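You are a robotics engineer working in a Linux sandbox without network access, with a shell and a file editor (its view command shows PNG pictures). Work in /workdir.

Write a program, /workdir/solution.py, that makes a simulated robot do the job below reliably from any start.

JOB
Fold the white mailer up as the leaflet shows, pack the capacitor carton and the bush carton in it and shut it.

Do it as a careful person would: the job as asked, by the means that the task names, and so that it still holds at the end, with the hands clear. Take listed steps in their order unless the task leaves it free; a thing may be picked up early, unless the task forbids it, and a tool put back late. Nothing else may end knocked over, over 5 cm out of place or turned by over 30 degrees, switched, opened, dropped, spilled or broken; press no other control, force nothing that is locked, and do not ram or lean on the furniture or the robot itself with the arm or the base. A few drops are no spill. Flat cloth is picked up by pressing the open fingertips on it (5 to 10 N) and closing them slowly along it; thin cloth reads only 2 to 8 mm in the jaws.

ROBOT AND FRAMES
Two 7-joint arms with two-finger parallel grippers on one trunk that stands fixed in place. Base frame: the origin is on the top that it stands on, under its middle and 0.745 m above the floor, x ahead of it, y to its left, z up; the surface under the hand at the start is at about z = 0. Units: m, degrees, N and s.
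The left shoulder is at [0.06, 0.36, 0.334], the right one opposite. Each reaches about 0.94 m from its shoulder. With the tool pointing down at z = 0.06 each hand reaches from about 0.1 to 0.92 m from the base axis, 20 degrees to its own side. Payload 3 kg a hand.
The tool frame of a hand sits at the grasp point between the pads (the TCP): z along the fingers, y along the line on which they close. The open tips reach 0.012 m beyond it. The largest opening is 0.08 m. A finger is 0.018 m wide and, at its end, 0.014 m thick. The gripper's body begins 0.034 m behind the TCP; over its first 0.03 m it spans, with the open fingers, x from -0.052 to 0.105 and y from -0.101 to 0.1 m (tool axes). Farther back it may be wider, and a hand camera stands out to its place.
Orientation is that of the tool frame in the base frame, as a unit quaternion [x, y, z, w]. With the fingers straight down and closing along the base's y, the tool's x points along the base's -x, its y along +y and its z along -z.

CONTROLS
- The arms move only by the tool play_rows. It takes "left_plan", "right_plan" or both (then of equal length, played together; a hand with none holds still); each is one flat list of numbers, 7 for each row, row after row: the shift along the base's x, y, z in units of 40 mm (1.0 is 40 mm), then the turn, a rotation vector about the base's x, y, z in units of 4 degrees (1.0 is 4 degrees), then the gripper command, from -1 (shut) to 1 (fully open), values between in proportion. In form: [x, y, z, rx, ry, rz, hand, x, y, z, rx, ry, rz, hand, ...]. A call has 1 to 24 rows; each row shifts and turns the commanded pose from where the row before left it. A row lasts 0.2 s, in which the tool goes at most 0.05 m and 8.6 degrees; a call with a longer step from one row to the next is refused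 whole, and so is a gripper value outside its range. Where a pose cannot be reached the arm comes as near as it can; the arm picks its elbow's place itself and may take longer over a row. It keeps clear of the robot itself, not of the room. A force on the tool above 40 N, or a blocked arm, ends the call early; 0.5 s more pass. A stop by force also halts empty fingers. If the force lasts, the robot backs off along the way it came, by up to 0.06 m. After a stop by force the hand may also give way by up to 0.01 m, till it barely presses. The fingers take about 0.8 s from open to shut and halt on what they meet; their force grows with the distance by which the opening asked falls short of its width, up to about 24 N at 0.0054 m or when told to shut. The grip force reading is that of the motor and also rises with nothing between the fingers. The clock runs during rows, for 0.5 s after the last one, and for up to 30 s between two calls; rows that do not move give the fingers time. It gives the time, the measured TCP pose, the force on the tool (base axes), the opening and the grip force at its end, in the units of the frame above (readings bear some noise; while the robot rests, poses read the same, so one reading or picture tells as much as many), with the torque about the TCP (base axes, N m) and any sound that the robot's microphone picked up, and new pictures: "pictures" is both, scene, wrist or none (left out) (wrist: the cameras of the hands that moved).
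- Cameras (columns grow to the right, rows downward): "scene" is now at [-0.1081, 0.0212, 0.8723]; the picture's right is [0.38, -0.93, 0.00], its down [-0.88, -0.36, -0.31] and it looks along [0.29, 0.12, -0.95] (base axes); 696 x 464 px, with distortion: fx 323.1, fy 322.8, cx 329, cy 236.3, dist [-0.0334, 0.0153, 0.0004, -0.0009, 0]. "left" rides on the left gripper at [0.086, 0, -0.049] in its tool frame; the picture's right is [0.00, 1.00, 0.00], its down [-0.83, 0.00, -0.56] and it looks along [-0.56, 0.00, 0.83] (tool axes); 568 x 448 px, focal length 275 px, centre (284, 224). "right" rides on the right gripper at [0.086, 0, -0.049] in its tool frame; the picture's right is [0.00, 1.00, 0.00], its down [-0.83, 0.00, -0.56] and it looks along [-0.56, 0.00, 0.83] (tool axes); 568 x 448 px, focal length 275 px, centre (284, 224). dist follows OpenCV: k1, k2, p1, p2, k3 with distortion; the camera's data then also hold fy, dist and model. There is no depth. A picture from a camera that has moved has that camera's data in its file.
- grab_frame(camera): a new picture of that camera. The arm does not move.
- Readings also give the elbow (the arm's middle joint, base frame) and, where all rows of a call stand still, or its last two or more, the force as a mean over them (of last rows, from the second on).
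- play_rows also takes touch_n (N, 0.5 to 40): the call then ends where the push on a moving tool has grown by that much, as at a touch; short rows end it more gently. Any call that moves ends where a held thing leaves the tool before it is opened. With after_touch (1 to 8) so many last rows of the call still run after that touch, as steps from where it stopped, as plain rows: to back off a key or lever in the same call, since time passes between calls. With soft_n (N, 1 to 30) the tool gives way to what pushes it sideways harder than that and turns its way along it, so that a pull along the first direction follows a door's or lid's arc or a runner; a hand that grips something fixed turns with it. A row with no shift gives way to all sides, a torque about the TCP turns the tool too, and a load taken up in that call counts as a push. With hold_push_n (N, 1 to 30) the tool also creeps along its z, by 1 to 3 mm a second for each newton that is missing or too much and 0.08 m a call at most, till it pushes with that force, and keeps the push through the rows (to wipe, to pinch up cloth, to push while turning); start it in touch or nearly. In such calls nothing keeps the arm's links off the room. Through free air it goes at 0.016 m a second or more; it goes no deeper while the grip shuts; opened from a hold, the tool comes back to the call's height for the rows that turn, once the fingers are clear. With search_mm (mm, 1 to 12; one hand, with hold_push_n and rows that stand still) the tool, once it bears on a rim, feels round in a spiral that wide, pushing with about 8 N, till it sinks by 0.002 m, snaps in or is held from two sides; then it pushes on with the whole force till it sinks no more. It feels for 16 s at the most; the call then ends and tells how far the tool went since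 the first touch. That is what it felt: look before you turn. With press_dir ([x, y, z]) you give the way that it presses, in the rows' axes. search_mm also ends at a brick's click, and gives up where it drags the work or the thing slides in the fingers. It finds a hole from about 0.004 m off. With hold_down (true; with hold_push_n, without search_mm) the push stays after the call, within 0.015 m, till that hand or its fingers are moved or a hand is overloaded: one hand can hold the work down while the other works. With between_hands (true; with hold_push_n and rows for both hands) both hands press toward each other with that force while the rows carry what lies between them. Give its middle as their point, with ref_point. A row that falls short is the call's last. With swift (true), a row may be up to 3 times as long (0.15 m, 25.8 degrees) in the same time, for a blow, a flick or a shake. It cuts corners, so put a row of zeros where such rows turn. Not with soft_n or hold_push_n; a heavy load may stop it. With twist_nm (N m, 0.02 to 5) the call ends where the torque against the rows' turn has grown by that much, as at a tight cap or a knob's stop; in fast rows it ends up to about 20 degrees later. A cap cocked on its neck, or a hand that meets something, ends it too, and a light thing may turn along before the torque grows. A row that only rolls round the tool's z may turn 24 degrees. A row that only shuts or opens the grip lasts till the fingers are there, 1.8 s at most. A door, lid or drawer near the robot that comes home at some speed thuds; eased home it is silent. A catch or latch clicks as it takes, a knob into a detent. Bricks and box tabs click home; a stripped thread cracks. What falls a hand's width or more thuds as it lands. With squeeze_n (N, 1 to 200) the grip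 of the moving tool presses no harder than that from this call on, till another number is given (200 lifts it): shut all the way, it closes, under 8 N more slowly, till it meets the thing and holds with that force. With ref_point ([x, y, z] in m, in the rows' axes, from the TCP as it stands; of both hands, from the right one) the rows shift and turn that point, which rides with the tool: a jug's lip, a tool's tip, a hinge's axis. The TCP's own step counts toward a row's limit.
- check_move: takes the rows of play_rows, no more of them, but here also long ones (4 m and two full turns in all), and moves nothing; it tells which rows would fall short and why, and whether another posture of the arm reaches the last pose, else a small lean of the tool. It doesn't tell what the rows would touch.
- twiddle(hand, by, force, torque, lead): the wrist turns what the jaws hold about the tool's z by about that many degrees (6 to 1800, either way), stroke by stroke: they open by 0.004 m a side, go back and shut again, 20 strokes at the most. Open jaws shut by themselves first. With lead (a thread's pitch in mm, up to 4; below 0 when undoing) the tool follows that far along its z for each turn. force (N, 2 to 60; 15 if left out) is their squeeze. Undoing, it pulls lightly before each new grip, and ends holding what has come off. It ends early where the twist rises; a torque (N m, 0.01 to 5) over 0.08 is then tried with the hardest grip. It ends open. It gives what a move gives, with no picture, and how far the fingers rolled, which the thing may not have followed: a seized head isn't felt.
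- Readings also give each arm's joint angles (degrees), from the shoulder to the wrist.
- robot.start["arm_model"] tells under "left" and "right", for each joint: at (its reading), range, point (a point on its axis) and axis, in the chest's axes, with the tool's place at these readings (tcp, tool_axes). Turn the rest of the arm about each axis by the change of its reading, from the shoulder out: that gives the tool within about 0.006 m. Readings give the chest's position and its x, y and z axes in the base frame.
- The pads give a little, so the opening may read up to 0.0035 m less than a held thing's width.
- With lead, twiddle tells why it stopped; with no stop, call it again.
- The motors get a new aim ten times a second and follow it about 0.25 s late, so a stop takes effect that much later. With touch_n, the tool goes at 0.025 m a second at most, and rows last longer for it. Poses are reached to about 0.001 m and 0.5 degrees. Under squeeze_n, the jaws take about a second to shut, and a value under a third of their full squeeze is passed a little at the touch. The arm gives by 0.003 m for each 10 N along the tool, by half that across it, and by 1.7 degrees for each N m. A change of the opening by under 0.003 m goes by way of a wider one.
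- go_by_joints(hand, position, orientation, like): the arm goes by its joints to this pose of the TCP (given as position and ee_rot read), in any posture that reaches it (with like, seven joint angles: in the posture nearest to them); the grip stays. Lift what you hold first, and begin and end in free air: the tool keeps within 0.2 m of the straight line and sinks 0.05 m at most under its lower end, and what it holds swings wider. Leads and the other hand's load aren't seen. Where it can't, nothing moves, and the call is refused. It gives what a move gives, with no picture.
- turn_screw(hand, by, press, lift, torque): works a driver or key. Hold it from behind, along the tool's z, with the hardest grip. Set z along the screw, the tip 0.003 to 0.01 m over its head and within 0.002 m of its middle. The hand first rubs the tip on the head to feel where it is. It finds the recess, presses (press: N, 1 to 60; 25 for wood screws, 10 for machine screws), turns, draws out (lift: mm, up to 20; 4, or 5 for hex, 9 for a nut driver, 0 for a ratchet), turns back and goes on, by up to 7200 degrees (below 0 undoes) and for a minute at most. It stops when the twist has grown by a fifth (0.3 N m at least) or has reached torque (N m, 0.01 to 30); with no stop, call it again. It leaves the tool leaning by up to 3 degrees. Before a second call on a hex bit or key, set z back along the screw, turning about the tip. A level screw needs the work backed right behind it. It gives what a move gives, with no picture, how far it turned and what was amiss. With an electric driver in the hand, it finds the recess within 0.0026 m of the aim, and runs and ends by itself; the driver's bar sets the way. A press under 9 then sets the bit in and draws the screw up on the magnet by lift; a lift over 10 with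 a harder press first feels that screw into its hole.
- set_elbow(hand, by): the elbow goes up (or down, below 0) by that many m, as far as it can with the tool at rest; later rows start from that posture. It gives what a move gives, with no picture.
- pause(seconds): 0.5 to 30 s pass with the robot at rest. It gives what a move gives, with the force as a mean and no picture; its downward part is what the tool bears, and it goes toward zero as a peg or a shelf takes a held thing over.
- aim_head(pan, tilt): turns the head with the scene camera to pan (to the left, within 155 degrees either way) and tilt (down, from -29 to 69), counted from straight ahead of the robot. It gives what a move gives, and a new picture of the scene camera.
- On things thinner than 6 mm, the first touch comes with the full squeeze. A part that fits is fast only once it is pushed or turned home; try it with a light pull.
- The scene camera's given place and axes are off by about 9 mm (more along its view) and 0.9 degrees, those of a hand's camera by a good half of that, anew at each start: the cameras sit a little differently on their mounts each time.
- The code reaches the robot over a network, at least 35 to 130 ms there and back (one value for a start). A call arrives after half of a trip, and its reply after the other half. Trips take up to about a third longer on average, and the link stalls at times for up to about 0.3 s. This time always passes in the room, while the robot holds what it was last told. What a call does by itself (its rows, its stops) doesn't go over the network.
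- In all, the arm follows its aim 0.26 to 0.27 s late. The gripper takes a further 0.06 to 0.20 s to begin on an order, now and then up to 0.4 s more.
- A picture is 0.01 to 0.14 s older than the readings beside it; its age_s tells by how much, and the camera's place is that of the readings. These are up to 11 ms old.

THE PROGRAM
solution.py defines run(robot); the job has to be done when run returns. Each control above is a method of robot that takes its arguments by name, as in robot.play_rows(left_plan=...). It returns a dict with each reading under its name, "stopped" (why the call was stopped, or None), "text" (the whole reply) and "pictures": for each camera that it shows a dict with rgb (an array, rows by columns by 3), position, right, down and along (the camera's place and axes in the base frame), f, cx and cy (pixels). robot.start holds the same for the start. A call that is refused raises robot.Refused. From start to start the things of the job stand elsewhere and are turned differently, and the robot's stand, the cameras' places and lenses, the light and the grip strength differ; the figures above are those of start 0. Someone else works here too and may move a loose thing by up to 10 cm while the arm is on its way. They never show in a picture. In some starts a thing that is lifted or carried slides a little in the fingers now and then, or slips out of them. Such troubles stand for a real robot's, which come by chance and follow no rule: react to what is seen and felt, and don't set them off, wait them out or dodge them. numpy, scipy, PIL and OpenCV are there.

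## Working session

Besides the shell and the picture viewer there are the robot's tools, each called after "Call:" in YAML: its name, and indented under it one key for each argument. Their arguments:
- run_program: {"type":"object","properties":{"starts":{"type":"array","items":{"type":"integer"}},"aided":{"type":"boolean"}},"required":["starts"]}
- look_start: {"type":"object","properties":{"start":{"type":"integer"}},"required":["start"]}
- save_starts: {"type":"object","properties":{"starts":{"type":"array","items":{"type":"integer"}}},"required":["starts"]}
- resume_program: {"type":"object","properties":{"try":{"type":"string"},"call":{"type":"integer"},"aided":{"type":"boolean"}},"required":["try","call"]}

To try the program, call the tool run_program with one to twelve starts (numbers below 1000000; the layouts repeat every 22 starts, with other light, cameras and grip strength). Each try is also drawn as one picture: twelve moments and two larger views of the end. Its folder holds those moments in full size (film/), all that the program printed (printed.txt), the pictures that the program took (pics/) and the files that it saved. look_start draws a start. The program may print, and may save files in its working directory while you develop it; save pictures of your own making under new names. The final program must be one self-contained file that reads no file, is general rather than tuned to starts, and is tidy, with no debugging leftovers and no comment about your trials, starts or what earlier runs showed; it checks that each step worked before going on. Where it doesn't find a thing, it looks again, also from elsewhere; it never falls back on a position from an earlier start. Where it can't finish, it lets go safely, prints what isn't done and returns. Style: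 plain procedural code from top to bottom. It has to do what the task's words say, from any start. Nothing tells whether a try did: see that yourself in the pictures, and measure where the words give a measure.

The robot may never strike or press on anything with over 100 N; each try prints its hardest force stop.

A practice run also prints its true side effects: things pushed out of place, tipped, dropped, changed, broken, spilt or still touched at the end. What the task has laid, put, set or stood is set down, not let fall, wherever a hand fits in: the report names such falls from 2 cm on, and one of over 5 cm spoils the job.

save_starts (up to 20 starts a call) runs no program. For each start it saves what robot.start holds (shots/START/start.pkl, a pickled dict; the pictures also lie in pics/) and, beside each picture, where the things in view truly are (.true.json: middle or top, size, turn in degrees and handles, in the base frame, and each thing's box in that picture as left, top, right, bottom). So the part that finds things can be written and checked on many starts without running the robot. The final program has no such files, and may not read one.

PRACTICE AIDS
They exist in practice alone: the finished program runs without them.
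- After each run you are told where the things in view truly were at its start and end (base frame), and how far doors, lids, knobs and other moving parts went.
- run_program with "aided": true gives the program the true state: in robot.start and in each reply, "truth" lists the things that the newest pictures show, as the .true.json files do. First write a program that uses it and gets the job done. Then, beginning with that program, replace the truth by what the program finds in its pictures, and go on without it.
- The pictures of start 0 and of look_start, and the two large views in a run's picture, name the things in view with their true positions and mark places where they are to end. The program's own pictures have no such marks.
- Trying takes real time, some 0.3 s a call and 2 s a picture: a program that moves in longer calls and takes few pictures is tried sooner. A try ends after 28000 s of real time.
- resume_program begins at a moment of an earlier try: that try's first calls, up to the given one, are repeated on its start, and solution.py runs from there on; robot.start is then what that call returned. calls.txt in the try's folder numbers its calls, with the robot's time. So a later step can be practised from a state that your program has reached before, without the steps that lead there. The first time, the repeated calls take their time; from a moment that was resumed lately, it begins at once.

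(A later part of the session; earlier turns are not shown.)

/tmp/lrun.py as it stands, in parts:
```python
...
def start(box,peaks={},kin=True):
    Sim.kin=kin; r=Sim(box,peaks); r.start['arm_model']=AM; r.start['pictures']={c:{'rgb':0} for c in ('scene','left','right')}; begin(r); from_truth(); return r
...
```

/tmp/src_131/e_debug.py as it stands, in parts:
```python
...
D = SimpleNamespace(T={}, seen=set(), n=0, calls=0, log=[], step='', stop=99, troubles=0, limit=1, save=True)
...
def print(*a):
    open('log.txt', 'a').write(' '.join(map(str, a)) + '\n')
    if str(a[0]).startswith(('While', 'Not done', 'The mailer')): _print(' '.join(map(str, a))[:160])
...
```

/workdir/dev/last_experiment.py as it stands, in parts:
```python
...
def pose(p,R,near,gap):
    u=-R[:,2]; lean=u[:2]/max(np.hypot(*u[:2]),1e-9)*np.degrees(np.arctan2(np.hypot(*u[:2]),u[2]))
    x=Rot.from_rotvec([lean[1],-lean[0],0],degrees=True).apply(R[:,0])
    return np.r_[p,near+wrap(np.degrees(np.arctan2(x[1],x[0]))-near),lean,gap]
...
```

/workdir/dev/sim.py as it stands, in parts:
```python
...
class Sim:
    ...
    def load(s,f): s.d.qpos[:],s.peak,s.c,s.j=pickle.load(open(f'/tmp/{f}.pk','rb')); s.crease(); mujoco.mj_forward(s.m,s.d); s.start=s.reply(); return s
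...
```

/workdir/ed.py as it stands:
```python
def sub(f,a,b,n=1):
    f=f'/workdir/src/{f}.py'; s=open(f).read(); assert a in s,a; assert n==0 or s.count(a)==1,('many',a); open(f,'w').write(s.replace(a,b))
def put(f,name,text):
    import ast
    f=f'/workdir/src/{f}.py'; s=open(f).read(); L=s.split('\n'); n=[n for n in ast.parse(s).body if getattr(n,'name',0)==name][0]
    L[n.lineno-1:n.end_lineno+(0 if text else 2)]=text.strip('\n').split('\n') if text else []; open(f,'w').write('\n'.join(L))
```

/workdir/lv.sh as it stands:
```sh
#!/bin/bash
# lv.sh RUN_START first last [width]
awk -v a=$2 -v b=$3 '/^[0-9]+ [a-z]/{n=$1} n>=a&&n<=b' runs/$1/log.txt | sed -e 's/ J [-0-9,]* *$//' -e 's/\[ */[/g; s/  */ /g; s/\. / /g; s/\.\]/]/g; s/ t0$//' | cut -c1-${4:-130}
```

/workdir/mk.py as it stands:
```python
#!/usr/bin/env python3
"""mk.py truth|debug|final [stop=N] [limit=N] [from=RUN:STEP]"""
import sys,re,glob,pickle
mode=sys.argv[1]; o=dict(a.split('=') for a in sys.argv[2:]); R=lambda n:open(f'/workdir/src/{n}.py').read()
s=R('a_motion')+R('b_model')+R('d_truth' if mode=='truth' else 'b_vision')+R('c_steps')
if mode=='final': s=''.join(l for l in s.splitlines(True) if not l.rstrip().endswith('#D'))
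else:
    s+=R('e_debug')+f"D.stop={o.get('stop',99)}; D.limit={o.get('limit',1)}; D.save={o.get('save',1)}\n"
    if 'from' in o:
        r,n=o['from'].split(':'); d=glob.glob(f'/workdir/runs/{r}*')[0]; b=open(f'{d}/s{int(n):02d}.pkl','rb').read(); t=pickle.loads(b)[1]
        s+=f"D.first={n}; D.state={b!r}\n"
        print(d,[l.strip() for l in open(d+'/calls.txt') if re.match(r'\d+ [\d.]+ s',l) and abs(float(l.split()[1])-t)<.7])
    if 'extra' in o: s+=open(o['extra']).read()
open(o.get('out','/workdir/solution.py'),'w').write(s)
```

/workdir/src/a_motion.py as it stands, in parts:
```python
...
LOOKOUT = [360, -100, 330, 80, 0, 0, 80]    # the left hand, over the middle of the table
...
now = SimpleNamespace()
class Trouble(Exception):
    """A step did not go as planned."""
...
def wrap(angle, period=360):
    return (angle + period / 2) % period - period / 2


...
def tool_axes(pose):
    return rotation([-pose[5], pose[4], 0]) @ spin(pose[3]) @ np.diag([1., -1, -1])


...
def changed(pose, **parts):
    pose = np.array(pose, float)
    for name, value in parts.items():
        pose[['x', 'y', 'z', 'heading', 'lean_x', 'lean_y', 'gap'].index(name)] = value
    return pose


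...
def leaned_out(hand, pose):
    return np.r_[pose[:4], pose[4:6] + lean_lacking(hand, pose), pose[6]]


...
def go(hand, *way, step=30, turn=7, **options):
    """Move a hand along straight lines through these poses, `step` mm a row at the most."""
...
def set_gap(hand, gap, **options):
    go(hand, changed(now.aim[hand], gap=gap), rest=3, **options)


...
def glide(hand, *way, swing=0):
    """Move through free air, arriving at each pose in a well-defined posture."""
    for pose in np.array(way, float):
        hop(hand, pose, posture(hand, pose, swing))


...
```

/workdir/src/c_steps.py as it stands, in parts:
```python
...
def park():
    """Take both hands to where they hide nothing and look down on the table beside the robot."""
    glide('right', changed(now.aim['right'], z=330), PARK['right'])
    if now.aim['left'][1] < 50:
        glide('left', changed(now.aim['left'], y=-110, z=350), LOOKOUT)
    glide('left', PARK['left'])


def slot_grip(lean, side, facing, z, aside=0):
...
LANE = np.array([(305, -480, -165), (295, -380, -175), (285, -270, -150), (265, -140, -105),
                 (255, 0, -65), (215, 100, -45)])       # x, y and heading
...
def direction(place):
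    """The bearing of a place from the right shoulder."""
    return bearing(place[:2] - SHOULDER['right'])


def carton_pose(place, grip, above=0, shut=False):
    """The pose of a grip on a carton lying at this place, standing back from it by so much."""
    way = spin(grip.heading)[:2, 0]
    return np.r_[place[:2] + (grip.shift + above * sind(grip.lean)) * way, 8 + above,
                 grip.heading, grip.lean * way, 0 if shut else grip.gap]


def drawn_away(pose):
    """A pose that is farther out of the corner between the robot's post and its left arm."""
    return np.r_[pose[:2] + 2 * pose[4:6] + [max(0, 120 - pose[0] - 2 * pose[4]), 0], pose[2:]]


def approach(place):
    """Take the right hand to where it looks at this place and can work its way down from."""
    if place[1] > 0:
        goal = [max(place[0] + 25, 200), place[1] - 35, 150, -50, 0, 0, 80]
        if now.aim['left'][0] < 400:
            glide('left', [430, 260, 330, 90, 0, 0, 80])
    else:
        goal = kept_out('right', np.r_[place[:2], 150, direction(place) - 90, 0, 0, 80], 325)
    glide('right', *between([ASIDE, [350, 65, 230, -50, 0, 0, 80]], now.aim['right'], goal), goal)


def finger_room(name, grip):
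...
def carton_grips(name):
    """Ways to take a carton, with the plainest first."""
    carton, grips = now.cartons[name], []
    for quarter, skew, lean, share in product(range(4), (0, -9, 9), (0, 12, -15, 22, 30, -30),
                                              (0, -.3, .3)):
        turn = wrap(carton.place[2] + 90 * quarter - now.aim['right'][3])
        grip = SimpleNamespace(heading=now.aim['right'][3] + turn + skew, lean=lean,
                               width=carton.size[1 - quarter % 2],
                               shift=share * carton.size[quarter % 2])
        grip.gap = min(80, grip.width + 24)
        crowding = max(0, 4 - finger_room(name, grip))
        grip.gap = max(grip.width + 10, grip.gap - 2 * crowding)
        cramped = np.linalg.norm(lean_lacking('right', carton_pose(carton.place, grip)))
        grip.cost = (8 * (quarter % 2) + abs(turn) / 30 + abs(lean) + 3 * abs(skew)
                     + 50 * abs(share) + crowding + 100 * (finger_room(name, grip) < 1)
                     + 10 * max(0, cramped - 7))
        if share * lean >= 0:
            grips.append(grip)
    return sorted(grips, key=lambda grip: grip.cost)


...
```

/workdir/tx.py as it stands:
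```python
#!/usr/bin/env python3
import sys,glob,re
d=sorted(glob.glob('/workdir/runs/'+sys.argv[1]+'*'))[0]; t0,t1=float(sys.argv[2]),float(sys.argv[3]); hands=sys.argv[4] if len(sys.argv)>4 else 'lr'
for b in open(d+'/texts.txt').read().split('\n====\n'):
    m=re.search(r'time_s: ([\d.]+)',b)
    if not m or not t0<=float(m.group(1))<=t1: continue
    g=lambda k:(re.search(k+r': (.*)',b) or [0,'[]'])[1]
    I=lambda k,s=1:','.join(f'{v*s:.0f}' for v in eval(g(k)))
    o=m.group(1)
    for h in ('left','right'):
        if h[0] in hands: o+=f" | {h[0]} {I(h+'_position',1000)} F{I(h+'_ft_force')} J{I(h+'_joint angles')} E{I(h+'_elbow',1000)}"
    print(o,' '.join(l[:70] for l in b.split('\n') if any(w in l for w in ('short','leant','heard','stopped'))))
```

```bash
cd /workdir && cp dev/solution_131_final.py solution.py; cat runs/136*/log.txt | grep PROBE | cut -c1-170; cut -c1-150 runs/136_start5/log.txt | grep -v "^While\|!!"; ./tx.py 136_start5 0 20 | cut -c1-190; ./lv.sh 136_start4 1 3 100 | grep -B3 -A1 MOVED; ls runs/136_start5/film
```

```text
PROBE (193, -327, -9) (35,1,-1)7/7 OK
PROBE nudged [ 28.7 -13.  -14.1]
PROBE (193, -327, -9) (35,1,-1)7/7 OK
PROBE (201, -329, 24) FAIL at [ 201. -329.   24.]
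PROBE (139, -320, -69) (35,1,-1)11/11 OK
PROBE (180, -275, 27) nudge (27,1,-1)6/6 OK
PROBE (150, -300, 10) nudge (35,1,-1)6/6 OK
PROBE (160, -380, 30) FAIL at [ 160. -380.   30.]
PROBE (130, -250, -20) (35,1,-1)6/6 OK
PROBE nudged [ 28.1 -14.8 -14.7]
0 finding the things t 1.1 box [0. 0. 0.]
  TROUBLE l 375,378,237 F 0,0,0 w80  @169,-24,69 t0 J -7,-36,4,166,3,50,-16 
  TROUBLE r 285,-600,329 F 0,0,0 w80  @169,-24,69 t0 J -41,-40,3,154,-15,68,-78 
0 finding the things t 10.6 box [0. 0. 0.]
  TROUBLE l 372,365,243 F -1,-1,0 w80  @169,-24,69 t0 J -4,-39,4,167,4,51,-18 
  TROUBLE r 285,-600,329 F -0,-0,0 w80  @169,-24,69 t0 J -41,-40,3,154,-15,68,-78 
0 finding the things t 13.3 box [0. 0. 0.]
  TROUBLE l 369,353,245 F -0,-1,-1 w80  @169,-24,69 t0 J -3,-40,4,167,5,52,-19 
  TROUBLE r 285,-600,329 F -0,-1,0 w80  @169,-24,69 t0 J -41,-40,3,154,-15,68,-78 
2.1 | l 381,410,240 F-0,-0,1 J-14,-33,5,165,4,48,-12 E-41,328,646 | r 481,65,342 F1,-0,-1 J41,8,5,106,-1,65,46 E152,-272,636 
3.6 | l 381,410,240 F1,-1,0 J-14,-33,5,165,4,48,-12 E-41,328,646 | r 442,-68,342 F0,-1,0 J29,-10,8,128,1,65,27 E78,-336,661 
5.2 | l 381,410,240 F-1,-0,0 J-14,-33,5,165,4,48,-12 E-36,328,642 | r 403,-200,342 F-0,-0,-1 J14,-27,10,143,3,70,4 E-14,-362,653 
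6.6 | l 381,410,240 F1,-1,-0 J-14,-33,5,165,4,48,-12 E-36,328,642 | r 389,-332,342 F0,1,0 J-2,-36,9,150,-1,73,-22 E-57,-345,634 
8.0 | l 381,410,240 F-0,0,0 J-14,-33,5,165,4,48,-12 E-36,328,642 | r 366,-482,342 F0,0,-0 J-22,-37,6,151,-8,72,-51 E-49,-307,636 
9.5 | l 381,410,240 F-0,0,-0 J-14,-33,5,165,4,48,-12 E-36,328,642 | r 287,-597,341 F-0,1,0 J-41,-40,3,154,-15,68,-78 E-39,-265,630 
10.6 | l 375,378,249 F0,0,0 J-7,-36,4,166,3,50,-16 E-61,340,636 | r 287,-597,341 F0,0,0 J-41,-40,3,154,-15,68,-78 E-39,-265,630 stopped (left hand): the force on the tool passed its limit at
11.4 | l 375,378,249 F0,-0,-0 J-7,-36,4,166,3,50,-16 E-61,340,636 | r 287,-597,341 F-0,-0,1 J-41,-40,3,154,-15,68,-78 E-39,-265,630 
12.2 | l 375,378,249 F-0,-0,0 J-7,-36,4,166,3,50,-16 E-61,340,636 | r 287,-597,341 F0,0,1 J-41,-40,3,154,-15,68,-78 E-39,-265,630 
13.3 | l 372,365,255 F-1,-1,0 J-4,-39,4,167,4,51,-18 E-74,343,631 | r 287,-597,341 F-0,-0,0 J-41,-40,3,154,-15,68,-78 E-39,-265,630 stopped (left hand): the force on the tool passed its limi
14.1 | l 371,365,255 F0,0,-1 J-4,-39,4,167,4,51,-18 E-71,344,633 | r 287,-597,341 F1,0,-0 J-41,-40,3,154,-15,68,-78 E-39,-265,630 
14.8 | l 371,365,255 F0,0,-0 J-4,-39,4,167,4,51,-18 E-71,344,633 | r 287,-597,341 F1,0,0 J-41,-40,3,154,-15,68,-78 E-39,-265,630 
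15.9 | l 369,353,257 F-0,-1,-1 J-3,-40,4,167,5,52,-19 E-80,348,629 | r 287,-597,341 F-0,-1,0 J-41,-40,3,154,-15,68,-78 E-39,-265,630 stopped (left hand): the force on the tool passed its lim
 v16 capa 0.40 h62 [310 193 188] e [21 500 -21]
 v19 capa 0.67 h18 [275 -305 206] e [-14 2 -3]
 v20 capa 0.66 h18 [290 -306 208] e [1 1 -1]
 MOVED mailer leaflet [0.521, -0.132, 0.133] [0.524, -0.133, 0.133]
 !! ["stopped in row 5 (right hand): the force on the tool changed by as much as was asked; the comm
--
1 clearing the table t 136.6 box [132.3 -85.4 181.3]
 v21 capa 0.66 h18 [290 -306 210] e [1 1 1]
 gripped 30 22 s0 g64 r -154,224,8 F 0,0,0 w40 @132,-86,-179
 MOVED mailer leaflet [0.524, -0.133, 0.133] [0.541, -0.13, 0.133]
 MOVED mailer leaflet [0.541, -0.13, 0.133] [0.549, -0.136, 0.133]
 v22 capa 0.62 h18 [203 -677 44] e [1 1 -1]
00_0s.png
01_0s.png
02_5s.png
03_5s.png
04_5s.png
05_11s.png
06_11s.png
07_16s.png
08_16s.png
09_16s.png
10_16s.png
11_16s.png
```

View /workdir/runs/136_start5/film.png

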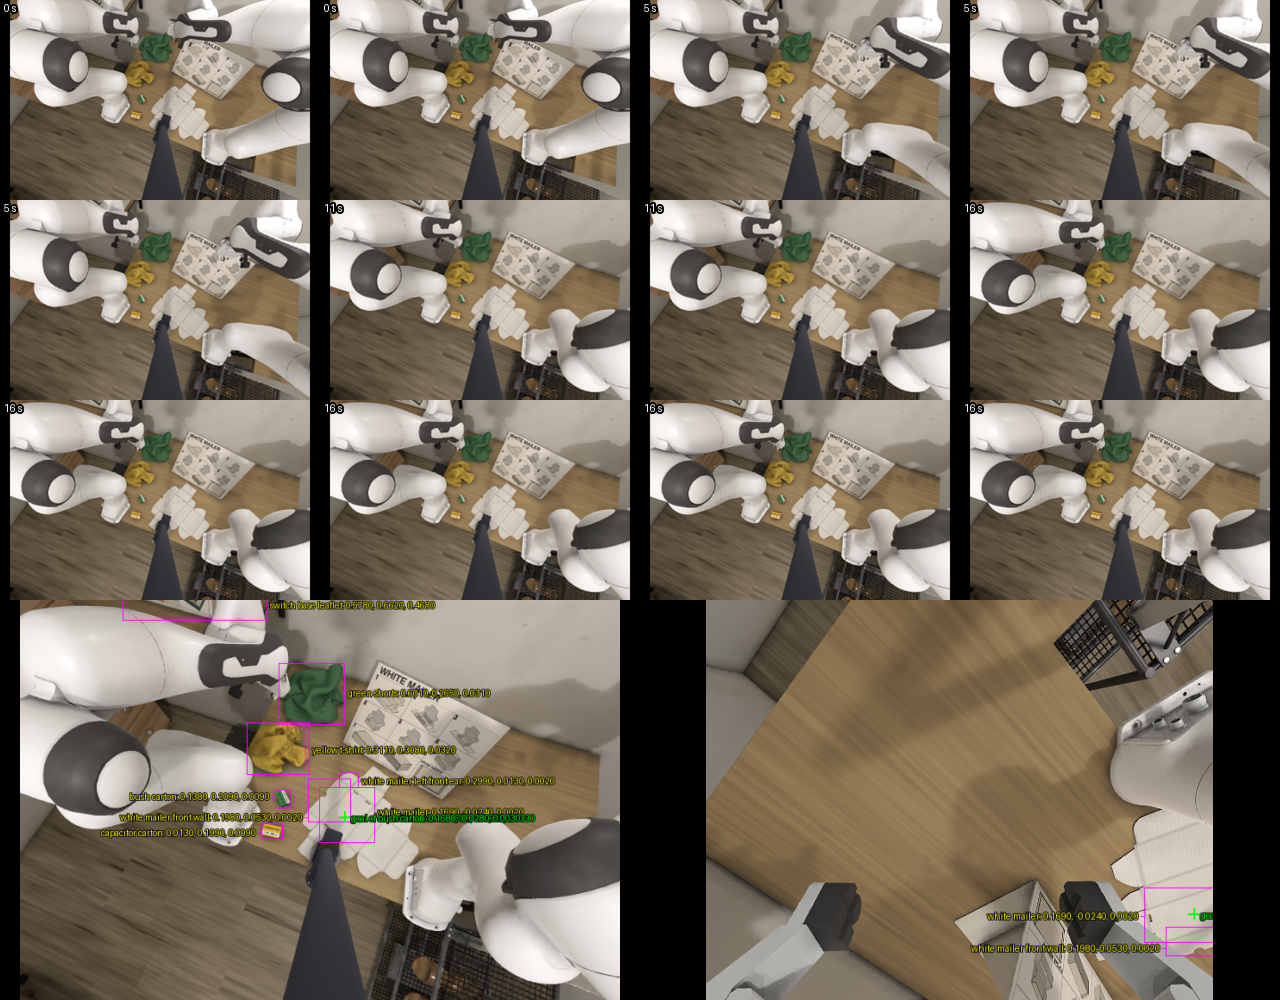

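```bash
cd /workdir && python3 - <<'EOF'
import cv2,numpy as np,glob,pickle
d='runs/136_start5/'
a=cv2.imread(d+'pics/000_scene.png')[:232,:348]; b=cv2.imread(d+'pics/000_left.png')
a=cv2.resize(a,(672,448),interpolation=cv2.INTER_CUBIC)
cv2.imwrite('/tmp/v5.png',np.hstack([a,b]))
o=[]
for f in sorted(glob.glob('shots/*/start.pkl'),key=lambda f:int(f.split('/')[1])):
    s=pickle.load(open(f,'rb')); n=int(f.split('/')[1])
    o.append(f"{n}{'A' if n%22 in (0,3,4,5,6,16,19,21) else 'B'} L{np.round(np.array(s['left_position'])*1000).astype(int)} R{np.round(np.array(s['right_position'])*1000).astype(int)}")
print('; '.join(o[:30]))
EOF
for r in 115_start5 130_start49 131_start71 133_start71; do [ -f runs/$r/texts.txt ] && ./tx.py $r 0 17 l | cut -c1-70 | uniq -f1 -w14; done; head -14 runs/131_start71/calls.txt | tr '\n' ' '
```

```text
0A L[438 349 344] R[485 -14 303]; 1B L[484 -32 237] R[  68 -780  283]; 2B L[535 -26 301] R[  69 -780  240]; 3A L[637 264 294] R[ 601 -264  329]; 4A L[448 336 319] R[ 512 -116  305]; 5A L[381 410 240] R[481  65 271]; 6A L[570 191 278] R[ 490 -227  271]; 7B L[528 -30 302] R[  69 -780  311]; 8B L[644 -58 288] R[ 371 -470  296]; 9B L[575 -44 240] R[  69 -780  300]; 10B L[ 524 -104  263] R[ 421 -450  342]; 11B L[537 -92 303] R[  68 -780  344]; 12B L[555 -72 323] R[  69 -780  264]; 13B L[484 -27 275] R[  69 -780  254]; 14B L[536 -62 299] R[  69 -780  237]; 15B L[574 -50 258] R[ 383 -413  331]; 16A L[350 336 291] R[543  20 272]; 17B L[552 -88 304] R[  69 -780  343]; 18B L[485  -5 261] R[  69 -780  261]; 19A L[525 264 245] R[ 521 -165  316]; 20B L[ 620 -117  257] R[  69 -780  232]; 21A L[477 334 305] R[ 662 -159  326]; 22A L[373 310 278] R[581 -66 342]; 23B L[553 -89 322] R[  69 -780  289]; 24B L[556 -65 271] R[  69 -780  240]; 25A L[636 217 256] R[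 603 -203  273]; 26A L[450 333 331] R[559 -74 308]; 27A L[363 398 343] R[573  64 307]; 28A L[589 217 303] R[ 552 -277  315]; 29B L[536  -3 244] R[  69 -780  254]
2.1 | l 381,410,240 F-0,-0,1 J-14,-33,5,165,4,48,-12 E-41,328,646 
11.1 | l 332,312,274 F-0,0,0 J8,-49,2,169,1,60,-26 E-124,387,602 
12.5 | l 283,213,308 F0,-0,-0 J32,-54,2,167,1,67,-38 E-118,467,586 
13.9 | l 235,115,342 F0,0,-0 J54,-47,0,158,0,69,-51 E-47,500,610 
15.7 | l 333,188,343 F0,-0,-0 J34,-42,-1,155,-1,67,-65 E-64,446,624 
17.0 | l 430,260,342 F-0,-0,0 J16,-30,-1,147,-0,63,-75 E-21,384,647 
2.2 | l 400,431,343 F-0,-0,0 J-10,-37,-2,152,-1,65,-11 E-63,343,635 
6.8 | l 400,432,343 F0,-0,1 J-10,-37,-2,152,-1,65,-11 E-63,343,635 
9.8 | l 359,324,343 F-0,-0,0 J10,-47,-3,158,-2,69,-26 E-114,396,608 
11.2 | l 318,204,343 F-0,-0,0 J32,-47,-1,158,-1,69,-38 E-87,453,609 
12.7 | l 235,115,342 F0,1,-0 J54,-47,1,158,0,69,-51 E-42,499,612 
2.0 | l 367,423,335 F0,0,0 J-10,-44,-2,157,-1,67,-10 E-100,337,621 
5.8 | l 367,422,335 F-1,-0,0 J-10,-44,-2,157,-1,67,-10 E-100,337,621 
10.2 | l 358,315,337 F0,-1,0 J11,-47,-2,159,-2,68,-25 E-111,397,608 
11.6 | l 312,195,340 F-1,1,0 J33,-47,-0,158,-0,69,-37 E-83,456,611 
12.9 | l 235,115,342 F0,0,-1 J54,-47,1,158,0,69,-51 E-44,502,611 
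1 1.0 s pause 2 2.0 s go_by_joints 3 3.6 s go_by_joints 4 5.8 s go_by_joints 5 7.3 s go_by_joints 6 8.9 s go_by_joints 7 10.2 s go_by_joints 8 11.6 s go_by_joints 9 12.9 s go_by_joints 10 13.7 s go_by_joints 11 13.8 s grab_frame 12 17.8 s go_by_joints 13 17.9 s grab_frame 14 17.9 s grab_frame 
```

View /tmp/v5.png

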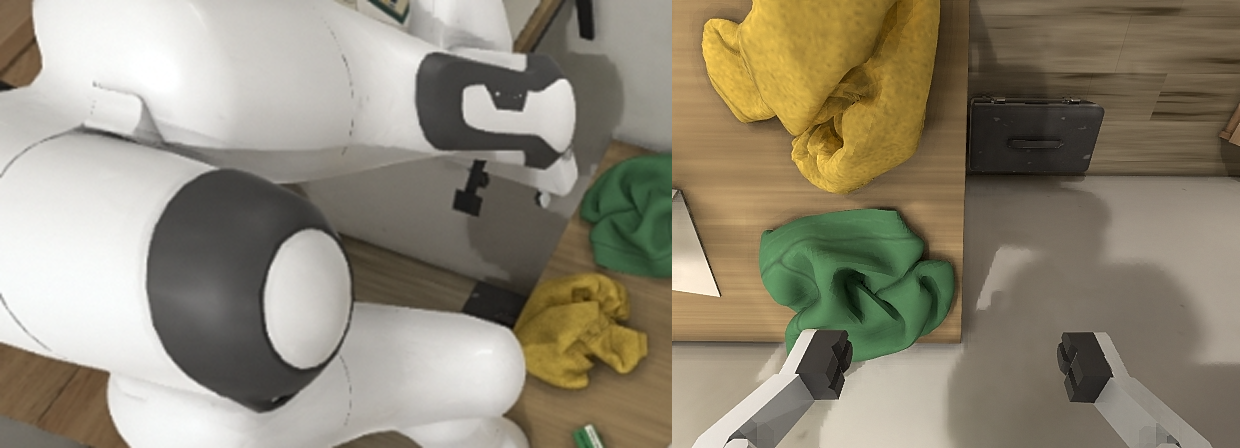

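```bash
cd /workdir && cat > /tmp/p.py <<'EOF'
from ed import *
sub('c_steps',"""        glide('left', changed(now.aim['left'], y=-110, z=350), LOOKOUT)
""","""        glide('left', changed(now.aim['left'], y=-110, z=350), LOOKOUT)
    if now.aim['left'][1] > 280:    # the hand turns only once it is well over the table
        go('left', changed(now.aim['left'], y=270))
""")
put('c_steps','drawn_away','''
def drawn_away(pose):
    """A pose that is farther out of the corners between the robot's post and its arms."""
    x, y = pose[:2] + 2 * pose[4:6]
    return changed(pose, x=np.clip(x, 120, max(pose[0], 300)), y=y)


def overreach(pose):
    """How far the hand's camera sticks out of the working space in front of the robot."""
    x, y, _ = pose[:3] + tool_axes(pose) @ [118, 0, -110]
    return max(0, x - 380) if y > -420 else 0
''')
sub('c_steps',"(0, 12, -15, 22, 30, -30),\n                                              (0, -.3, .3)):","\n                                              (0, 12, -15, 22, -23, 30, -30), (0, -.3, .3)):")
sub('c_steps',"(0, -9, 9), \n","(0, -9, 9),\n")
sub('c_steps',"""+ 10 * max(0, cramped - 7))""","""+ 10 * max(0, cramped - 7) + overreach(carton_pose(carton.place, grip, 60)))""")
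sub('c_steps',"""direction(place) - 90, 0, 0, 80], 325)
""","""direction(place) - 90, 0, 0, 80], 325)
        if goal[0] > 330 and goal[1] > -420:    # higher than what stands in front of the robot
            goal[2] = 225
""")
EOF
PYTHONPATH=. python3 /tmp/p.py
cat > /tmp/x3.py <<'EOF'
_ferry = ferry
def ferry(goal):
    drops = D.__dict__.setdefault('drops', {69: [-270, -140], 21: [-380, -205], 104: [0, -325], 181: [-320, -70]}[min((69, 21, 104, 181), key=lambda a: abs(wrap(a - now.box[2])))])
    if drops and now.aim['right'][1] > 50:
        y = drops.pop(0); L = LANE[::-1]
        _ferry(leaned_out('right', np.r_[np.interp(y, L[:, 1], L[:, 0]), y, 38, np.interp(y, L[:, 1], L[:, 2]), 0, 0, 0]))
        set_gap('right', 80); raise Trouble('INJECTED')
    _ferry(goal)
EOF
./mk.py debug stop=2 limit=7 extra=/tmp/x3.py
```

```text
(no output)
```

Call:
run_program:
  starts: [5,0,16]
  aided: true

```text
start 5: the program ran to its end; ended at 237 s after 194 calls; force stops 0; side effects: none; picture: runs/137_start5/film.png
truly, at the start (base frame, m): white mailer middle [0.169, -0.024, 0.002], turned 159.0 degrees; capacitor carton middle [0.013, 0.199, 0.009], turned -82.0 degrees; white mailer inside top [0.168, -0.028, 0.003], turned 159.0 degrees; bush carton middle [0.138, 0.209, 0.009], turned 47.0 degrees; yellow t-shirt middle [0.311, 0.308, 0.032], its own corners (two of the hem, then the upper outer ends) [[0.29, 0.365, 0.001], [0.337, 0.315, 0.001], [0.301, 0.202, 0.004], [0.275, 0.28, 0.001]], the middle of its top edge [0.278, 0.293, 0.059], 18% lying open; mailer leaflet middle [0.483, -0.14, 0.133], turned -103.0 degrees; white mailer left front ear middle [0.299, 0.013, 0.002], turned to -0.0 degrees (shut 90.0, open 0.0);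 green shorts middle [0.601, 0.265, 0.031], its own corners (two of the hem, then the upper outer ends) [[0.638, 0.234, 0.001], [0.675, 0.331, 0.002], [0.484, 0.33, 0.002], [0.559, 0.211, 0.002]], the middle of its top edge [0.5, 0.178, 0.001], 22% lying open; white mailer left inner wall middle [0.341, -0.089, 0.002], turned to 0.0 degrees (shut 90.0, open 0.0); white mailer left wall top middle [0.31, -0.077, 0.002], turned to 0.0 degrees (shut 90.0, open 0.0); white mailer left outer wall middle [0.28, -0.066, 0.002], turned to -0.0 degrees (shut 90.0, open 0.0); switch base leaflet middle [0.578, 0.662, 0.468], turned -90.0 degrees; white mailer front wall middle [0.198, 0.053, 0.002], turned to 0.0 degrees (shut 90.0, open 0.0); white mailer left back ear middle [0.242, -0.137, 0.002], turned to 0.0 degrees (shut 90.0, open 0.0)
truly, at the end (base frame, m): white mailer middle [0.157, -0.016, 0.002], turned 164.0 degrees; capacitor carton middle [0.198, -0.681, 0.009], turned -157.0 degrees; white mailer inside top [0.155, -0.02, 0.003], turned 164.0 degrees; bush carton middle [0.285, -0.609, 0.009], turned -125.0 degrees; white mailer front wall middle [0.18, 0.062, 0.002], turned to 0.0 degrees (shut 90.0, open 0.0); white mailer left front ear middle [0.283, 0.031, 0.002], turned to 0.0 degrees (shut 90.0, open 0.0); mailer leaflet middle [0.475, -0.012, 0.133], turned -103.0 degrees; yellow t-shirt middle [0.311, 0.308, 0.032], its own corners (two of the hem, then the upper outer ends) [[0.29, 0.365, 0.001], [0.337, 0.315, 0.001], [0.301, 0.202, 0.004], [0.275, 0.28, 0.001]], the middle of its top edge [0.278, 0.293, 0.059], 18% lying open; white mailer right front ear middle [0.076, 0.092, 0.002], turned to 0.0 degrees (shut 90.0, open 0.0); white mailer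 left outer wall middle [0.27, -0.05, 0.002], turned to 0.0 degrees (shut 90.0, open 0.0); white mailer left wall top middle [0.301, -0.059, 0.002], turned to 0.0 degrees (shut 90.0, open 0.0); white mailer left inner wall middle [0.332, -0.068, 0.002], turned to -0.0 degrees (shut 90.0, open 0.0); white mailer right outer wall middle [0.043, 0.017, 0.002], turned to 0.0 degrees (shut 90.0, open 0.0); white mailer back wall middle [0.133, -0.095, 0.002], turned to 0.0 degrees (shut 90.0, open 0.0); white mailer left back ear middle [0.237, -0.124, 0.002], turned to 0.0 degrees (shut 90.0, open 0.0); white mailer right inner wall middle [-0.019, 0.036, 0.002], turned to -0.0 degrees (shut 90.0, open 0.0)
truly, parts that move: white mailer left front ear turns from 90 (shut) to 0 (open) degrees: -0 at the start, -0 to -0 on the way, 0 at the end; white mailer left inner wall turns from 90 (shut) to 0 (open) degrees: 0 at the start, 0 to 0 on the way, -0 at the end; white mailer left wall top turns from 90 (shut) to 0 (open) degrees: 0 at the start, 0 to 0 on the way, 0 at the end; white mailer left outer wall turns from 90 (shut) to 0 (open) degrees: -0 at the start, -0 to -0 on the way, 0 at the end; white mailer front wall turns from 90 (shut) to 0 (open) degrees: 0 at the start, 0 to 0 on the way, 0 at the end; white mailer left back ear turns from 90 (shut) to 0 (open) degrees: 0 at the start, 0 to 0 on the way, 0 at the end; white mailer left lid wing turns from 90 (shut) to 0 (open) degrees: 0 at the start, 0 to 0 on the way, 0 at the end; white mailer back wall turns from 90 (shut) to 0 (open) degrees: -0 at the start, -0 to -0 on the way, 0 at the end
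While clearing the table: INJECTED
While clearing the table: stopped (right hand): the held thing left the tool; the commanded pose is now the measured one
While clearing the table: INJECTED

start 0: the program ran to its end; ended at 201 s after 210 calls; force stops 0; side effects: none; picture: runs/137_start0/film.png
truly, at the start (base frame, m): white mailer middle [0.19, -0.055, 0.002], turned 111.0 degrees; capacitor carton middle [0.035, 0.228, 0.009], turned -47.0 degrees; white mailer inside top [0.187, -0.057, 0.003], turned 111.0 degrees; bush carton middle [0.17, 0.215, 0.009], turned -129.0 degrees; mailer leaflet middle [0.495, -0.199, 0.133], turned -80.0 degrees; yellow t-shirt middle [0.311, 0.308, 0.032], its own corners (two of the hem, then the upper outer ends) [[0.29, 0.365, 0.001], [0.337, 0.315, 0.001], [0.301, 0.202, 0.004], [0.275, 0.28, 0.001]], the middle of its top edge [0.278, 0.293, 0.059], 18% lying open; switch base leaflet middle [0.579, 0.662, 0.468], turned -90.0 degrees; green shorts middle [0.601, 0.264, 0.031], its own corners (two of the hem, then the upper outer ends) [[0.638, 0.233, 0.001], [0.675, 0.33, 0.002], [0.484, 0.33, 0.002], [0.559, 0.211, 0.002]], the middle of its top edge [0.5, 0.178, 0.001], 22% lying open; white mailer left front ear middle [0.304, -0.127, 0.002], turned to -0.0 degrees (shut 90.0, open 0.0); white mailer front wall middle [0.267, -0.026, 0.002], turned to 0.0 degrees (shut 90.0, open 0.0); white mailer right front ear middle [0.227, 0.075, 0.002], turned to -0.0 degrees (shut 90.0, open 0.0); white mailer left outer wall middle [0.233, -0.165, 0.002], turned to -0.0 degrees (shut 90.0, open 0.0); white mailer left wall top middle [0.245, -0.196, 0.002], turned to 0.0 degrees (shut 90.0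, open 0.0); white mailer left inner wall middle [0.256, -0.226, 0.002], turned to 0.0 degrees (shut 90.0, open 0.0)
truly, at the end (base frame, m): white mailer middle [0.19, -0.055, 0.002], turned 111.0 degrees; capacitor carton middle [0.198, -0.681, 0.009], turned -156.0 degrees; white mailer inside top [0.187, -0.057, 0.003], turned 111.0 degrees; bush carton middle [0.284, -0.612, 0.009], turned 119.0 degrees; white mailer right front ear middle [0.227, 0.075, 0.002], turned to 0.0 degrees (shut 90.0, open 0.0); white mailer right wall top middle [0.136, 0.086, 0.002], turned to 0.0 degrees (shut 90.0, open 0.0); white mailer right outer wall middle [0.148, 0.055, 0.002], turned to 0.0 degrees (shut 90.0, open 0.0); white mailer right inner wall middle [0.125, 0.116, 0.002], turned to 0.0 degrees (shut 90.0, open 0.0); white mailer front wall middle [0.267, -0.026, 0.002], turned to 0.0 degrees (shut 90.0, open 0.0); yellow t-shirt middle [0.311, 0.308, 0.032], its own corners (two of the hem, then the upper outer ends) [[0.29, 0.365, 0.001], [0.337, 0.315, 0.001], [0.301, 0.202, 0.004], [0.275, 0.28, 0.001]], the middle of its top edge [0.278, 0.293, 0.059], 18% lying open; white mailer right back ear middle [0.076, 0.017, 0.002], turned to -0.0 degrees (shut 90.0, open 0.0); white mailer back wall middle [0.114, -0.085, 0.002], turned to -0.0 degrees (shut 90.0, open 0.0); white mailer left front ear middle [0.304, -0.127, 0.002], turned to -0.0 degrees (shut 90.0, open 0.0); white mailer left outer wall middle [0.233, -0.165, 0.002], turned to -0.0 degrees (shut 90.0, open 0.0)
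truly, parts that move: white mailer left front ear turns from 90 (shut) to 0 (open) degrees: -0 at the start, -0 to -0 on the way, -0 at the end; white mailer front wall turns from 90 (shut) to 0 (open) degrees: 0 at the start, 0 to 0 on the way, 0 at the end; white mailer right front ear turns from 90 (shut) to 0 (open) degrees: -0 at the start, -0 to -0 on the way, 0 at the end; white mailer left outer wall turns from 90 (shut) to 0 (open) degrees: -0 at the start, -0 to -0 on the way, -0 at the end; white mailer left wall top turns from 90 (shut) to 0 (open) degrees: 0 at the start, 0 to 0 on the way, -0 at the end; white mailer left inner wall turns from 90 (shut) to 0 (open) degrees: 0 at the start, 0 to 0 on the way, 0 at the end; white mailer left back ear turns from 90 (shut) to 0 (open) degrees: 0 at the start, 0 to 0 on the way, -0 at the end; white mailer right inner wall turns from 90 (shut) to 0 (open) degrees: 0 at the start, 0 to 0 on the way, 0 at the end
While clearing the table: INJECTED
While drawing back the right hand: stopped in row 6 (right hand): the force on the tool changed by as much as was asked; the commanded pose now lies on the row'
While clearing the table: INJECTED

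start 16: the program ran to its end; ended at 199 s after 161 calls; force stops 0; side effects: none; picture: runs/137_start16/film.png
truly, at the start (base frame, m): white mailer middle [0.184, -0.014, 0.002], turned -166.0 degrees; capacitor carton middle [0.056, 0.179, 0.009], turned 145.0 degrees; white mailer inside top [0.185, -0.018, 0.003], turned -166.0 degrees; bush carton middle [0.14, 0.196, 0.009], turned 85.0 degrees; mailer leaflet middle [0.496, -0.129, 0.133], turned -96.0 degrees; yellow t-shirt middle [0.311, 0.308, 0.032], its own corners (two of the hem, then the upper outer ends) [[0.29, 0.365, 0.001], [0.337, 0.315, 0.001], [0.301, 0.202, 0.004], [0.275, 0.28, 0.001]], the middle of its top edge [0.278, 0.293, 0.059], 18% lying open; white mailer left inner wall middle [0.361, 0.029, 0.002], turned to 0.0 degrees (shut 90.0, open 0.0); white mailer left wall top middle [0.33, 0.022, 0.002], turned to 0.0 degrees (shut 90.0, open 0.0); green shorts middle [0.601, 0.265, 0.031], its own corners (two of the hem, then the upper outer ends) [[0.638, 0.234, 0.001], [0.675, 0.331, 0.002], [0.484, 0.33, 0.002], [0.559, 0.211, 0.002]], the middle of its top edge [0.5, 0.178, 0.001], 22% lying open; white mailer left outer wall middle [0.298, 0.014, 0.002], turned to -0.0 degrees (shut 90.0, open 0.0); white mailer left back ear middle [0.308, -0.067, 0.002], turned to 0.0 degrees (shut 90.0, open 0.0); white mailer left front ear middle [0.269, 0.09, 0.002], turned to -0.0 degrees (shut 90.0, open 0.0); white mailer left lid wing middle [0.318, -0.149, 0.002], turned to 0.0 degrees (shut 90.0, open 0.0); white mailer front wall middle [0.164, 0.065, 0.002], turned to 0.0 degrees (shut 90.0, open 0.0); white mailer back wall middle [0.203, -0.094,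 0.002], turned to -0.0 degrees (shut 90.0, open 0.0)
truly, at the end (base frame, m): white mailer middle [0.184, -0.014, 0.002], turned -166.0 degrees; capacitor carton middle [0.196, -0.68, 0.009], turned 9.0 degrees; white mailer inside top [0.185, -0.018, 0.003], turned -166.0 degrees; bush carton middle [0.285, -0.609, 0.009], turned 43.0 degrees; white mailer left front ear middle [0.269, 0.09, 0.002], turned to 0.0 degrees (shut 90.0, open 0.0); white mailer front wall middle [0.164, 0.065, 0.002], turned to 0.0 degrees (shut 90.0, open 0.0); white mailer left outer wall middle [0.298, 0.014, 0.002], turned to -0.0 degrees (shut 90.0, open 0.0); white mailer left wall top middle [0.33, 0.022, 0.002], turned to 0.0 degrees (shut 90.0, open 0.0); white mailer left inner wall middle [0.361, 0.029, 0.002], turned to -0.0 degrees (shut 90.0, open 0.0); yellow t-shirt middle [0.311, 0.308, 0.032], its own corners (two of the hem, then the upper outer ends) [[0.29, 0.365, 0.001], [0.337, 0.315, 0.001], [0.301, 0.202, 0.004], [0.275, 0.28, 0.001]], the middle of its top edge [0.278, 0.293, 0.059], 18% lying open; white mailer right front ear middle [0.06, 0.038, 0.002], turned to -0.0 degrees (shut 90.0, open 0.0); white mailer left back ear middle [0.308, -0.067, 0.002], turned to 0.0 degrees (shut 90.0, open 0.0); white mailer back wall middle [0.203, -0.094, 0.002], turned to 0.0 degrees (shut 90.0, open 0.0); white mailer right outer wall middle [0.069, -0.042, 0.002], turned to 0.0 degrees (shut 90.0, open 0.0); white mailer right wall top middle [0.037, -0.05, 0.002], turned to -0.0 degrees (shut 90.0, open 0.0); white mailer right back ear middle [0.098, -0.118, 0.002], turned to 0.0 degrees (shut 90.0, open 0.0)
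truly, parts that move: white mailer left inner wall turns from 90 (shut) to 0 (open) degrees: 0 at the start, 0 to 0 on the way, -0 at the end; white mailer left wall top turns from 90 (shut) to 0 (open) degrees: 0 at the start, 0 to 0 on the way, 0 at the end; white mailer left outer wall turns from 90 (shut) to 0 (open) degrees: -0 at the start, -0 to -0 on the way, -0 at the end; white mailer left back ear turns from 90 (shut) to 0 (open) degrees: 0 at the start, 0 to 0 on the way, 0 at the end; white mailer left front ear turns from 90 (shut) to 0 (open) degrees: -0 at the start, -0 to -0 on the way, 0 at the end; white mailer left lid wing turns from 90 (shut) to 0 (open) degrees: 0 at the start, 0 to 0 on the way, -0 at the end; white mailer front wall turns from 90 (shut) to 0 (open) degrees: 0 at the start, 0 to 0 on the way, 0 at the end; white mailer back wall turns from 90 (shut) to 0 (open) degrees: -0 at the start, -0 to -0 on the way, 0 at the end
While clearing the table: INJECTED
While clearing the table: INJECTED
```

```bash
cd /workdir && ls && ./lv.sh 137_start5 1 1 | grep -i -n "moved" | head -20; wc -l src/*.py
```

```text
b.sh
dev
ed.py
k.sh
l.sh
lg.sh
lv.sh
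mk.py
pics
q.sh
runs
shots
solution.py
src
start0
tx.py
21: MOVED mailer leaflet [0.483, -0.14, 0.133] [0.478, -0.049, 0.133]
22: MOVED mailer leaflet [0.478, -0.049, 0.133] [0.475, -0.012, 0.133]
  360 src/a_motion.py
   43 src/b_model.py
  512 src/b_vision.py
  942 src/c_steps.py
   32 src/d_truth.py
   64 src/e_debug.py
 1953 total
```

```bash
cd /workdir && ./mk.py final && awk 'length>100' solution.py | head; grep -n "debug\|show(\|open(\|pickle\|truth" solution.py; python3 -c "import solution"; wc -l solution.py
```

```text
1809 solution.py
```

```bash
cd /workdir && ./lv.sh 137_start5 1 1 220 | head -70; ls runs/137_start5 runs/137_start5/film; cat runs/137_start5/printed.txt | head -30
```

```text
1 clearing the table t 19.3 box [178.4 -33.3 68.6]
 v11r m0.92/574 e[7.9 -5 0.2] p9
 mount right [-1.5 0.9 4.4 0.3 0.4 0.1] [np.float64(0.9), np.float64(0.91), np.float64(0.92)]
 v12 bush 0.97 h17 [140 210 48] e [2 1 1]
 v13 bush 0.97 h17 [139 209 48] e [1 0 1]
 gripped -42 0 s0 g79 r 207,111,8 F -0,0,0 w55 @169,-24,69
While clearing the table: INJECTED
 TROUBLE l 356,-143,330 F -0,-0,-0 w80 @169,-24,69
 TROUBLE r -184,-212,38 F -0,0,-0 w80 @169,-24,69
1 clearing the table t 72.6 box [171.2 -23.2 69.4]
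 v14 bush 0.00 h17 None e None
 v14 bush 0.00 h36 None e None
 v14 bush 0.00 h55 None e None
 v17 bush 0.80 h17 [313 -284 284] e [8 -13 2]
 v18 bush 0.88 h17 [306 -271 282] e [1 0 0]
 gripped -168 -15 s0 g79 r -184,-213,8 F -0,-0,0 w55 @169,-24,69
 !! ['stopped (right hand): the held thing left the tool; the commanded pose is now the measured one']
While clearing the table: stopped (right hand): the held thing left the tool; the commanded pose is now the measured one
 TROUBLE l 357,-142,330 F 0,-0,-0 w80 @169,-24,69
 TROUBLE r -445,-300,38 F 1,-1,0 w30 @169,-24,69
 MOVED mailer leaflet [0.483, -0.14, 0.133] [0.478, -0.049, 0.133]
 MOVED mailer leaflet [0.478, -0.049, 0.133] [0.475, -0.012, 0.133]
1 clearing the table t 110.8 box [171.2 -23.2 69.4]
 v19 bush 0.00 h17 None e None
 v19 bush 0.00 h36 None e None
 v19 bush 0.00 h55 None e None
 v22 bush 0.78 h17 [309 -494 288] e [6 -12 1]
 v23 bush 0.92 h17 [304 -482 286] e [1 0 -1]
 gripped -74 12 s0 g60 r -382,-286,8 F 0,-0,0 w36 @157,-16,73
 !! ['stopped in row 1 (right hand): the held thing left the tool; the commanded pose is now the measured one']
 v24 bush 0.77 h17 [287 -609 234] e [2 0 -1]
 v25 capa 0.81 h18 [16 200 276] e [3 1 -2]
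 gripped -84 12 s0 g64 r 153,224,8 F 0,0,0 w40 @157,-16,73
While clearing the table: INJECTED
 TROUBLE l 357,-142,330 F 0,-0,-0 w80 @157,-16,73
 TROUBLE r -62,-167,37 F -0,-0,-0 w80 @157,-16,73
1 clearing the table t 192.2 box [171.2 -23.2 69.4]
 v26 capa 0.25 h18 [331 210 34] e [28 351 21]
 v26 capa 0.38 h40 [310 195 2] e [7 336 -11]
 v26 capa 0.40 h62 [309 195 190] e [6 336 -3]
 v29 capa 0.67 h18 [301 -148 192] e [-2 -7 -1]
 v30 capa 0.86 h18 [305 -139 194] e [2 2 1]
 gripped -166 0 s0 g64 r -61,-167,8 F -0,0,0 w40 @157,-16,74
 v31 capa 0.71 h18 [199 -680 202] e [1 1 -1]
runs/137_start5:
calls.txt
film
film.png
log.txt
pics
printed.txt
s00.pkl
s01.pkl
s02.pkl
solution.py
texts.txt
v001.pkl
v002.pkl
v003.pkl
v004.pkl
v005.pkl
v006.pkl
v007.pkl
v008.pkl
v009.pkl
v010.pkl
v011.pkl
v012.pkl
v013.pkl
v014.pkl
v015.pkl
v016.pkl
v017.pkl
v018.pkl
v019.pkl
v020.pkl
v021.pkl
v022.pkl
v023.pkl
v024.pkl
v025.pkl
v026.pkl
v027.pkl
v028.pkl
v029.pkl
v030.pkl
v031.pkl

runs/137_start5/film:
00_0s.png
01_15s.png
02_32s.png
03_51s.png
04_68s.png
05_89s.png
06_106s.png
07_127s.png
08_149s.png
09_177s.png
10_208s.png
11_237s.png
While clearing the table: INJECTED
While clearing the table: stopped (right hand): the held thing left the tool; the commanded pose is now the measured one
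While clearing the table: INJECTED
```

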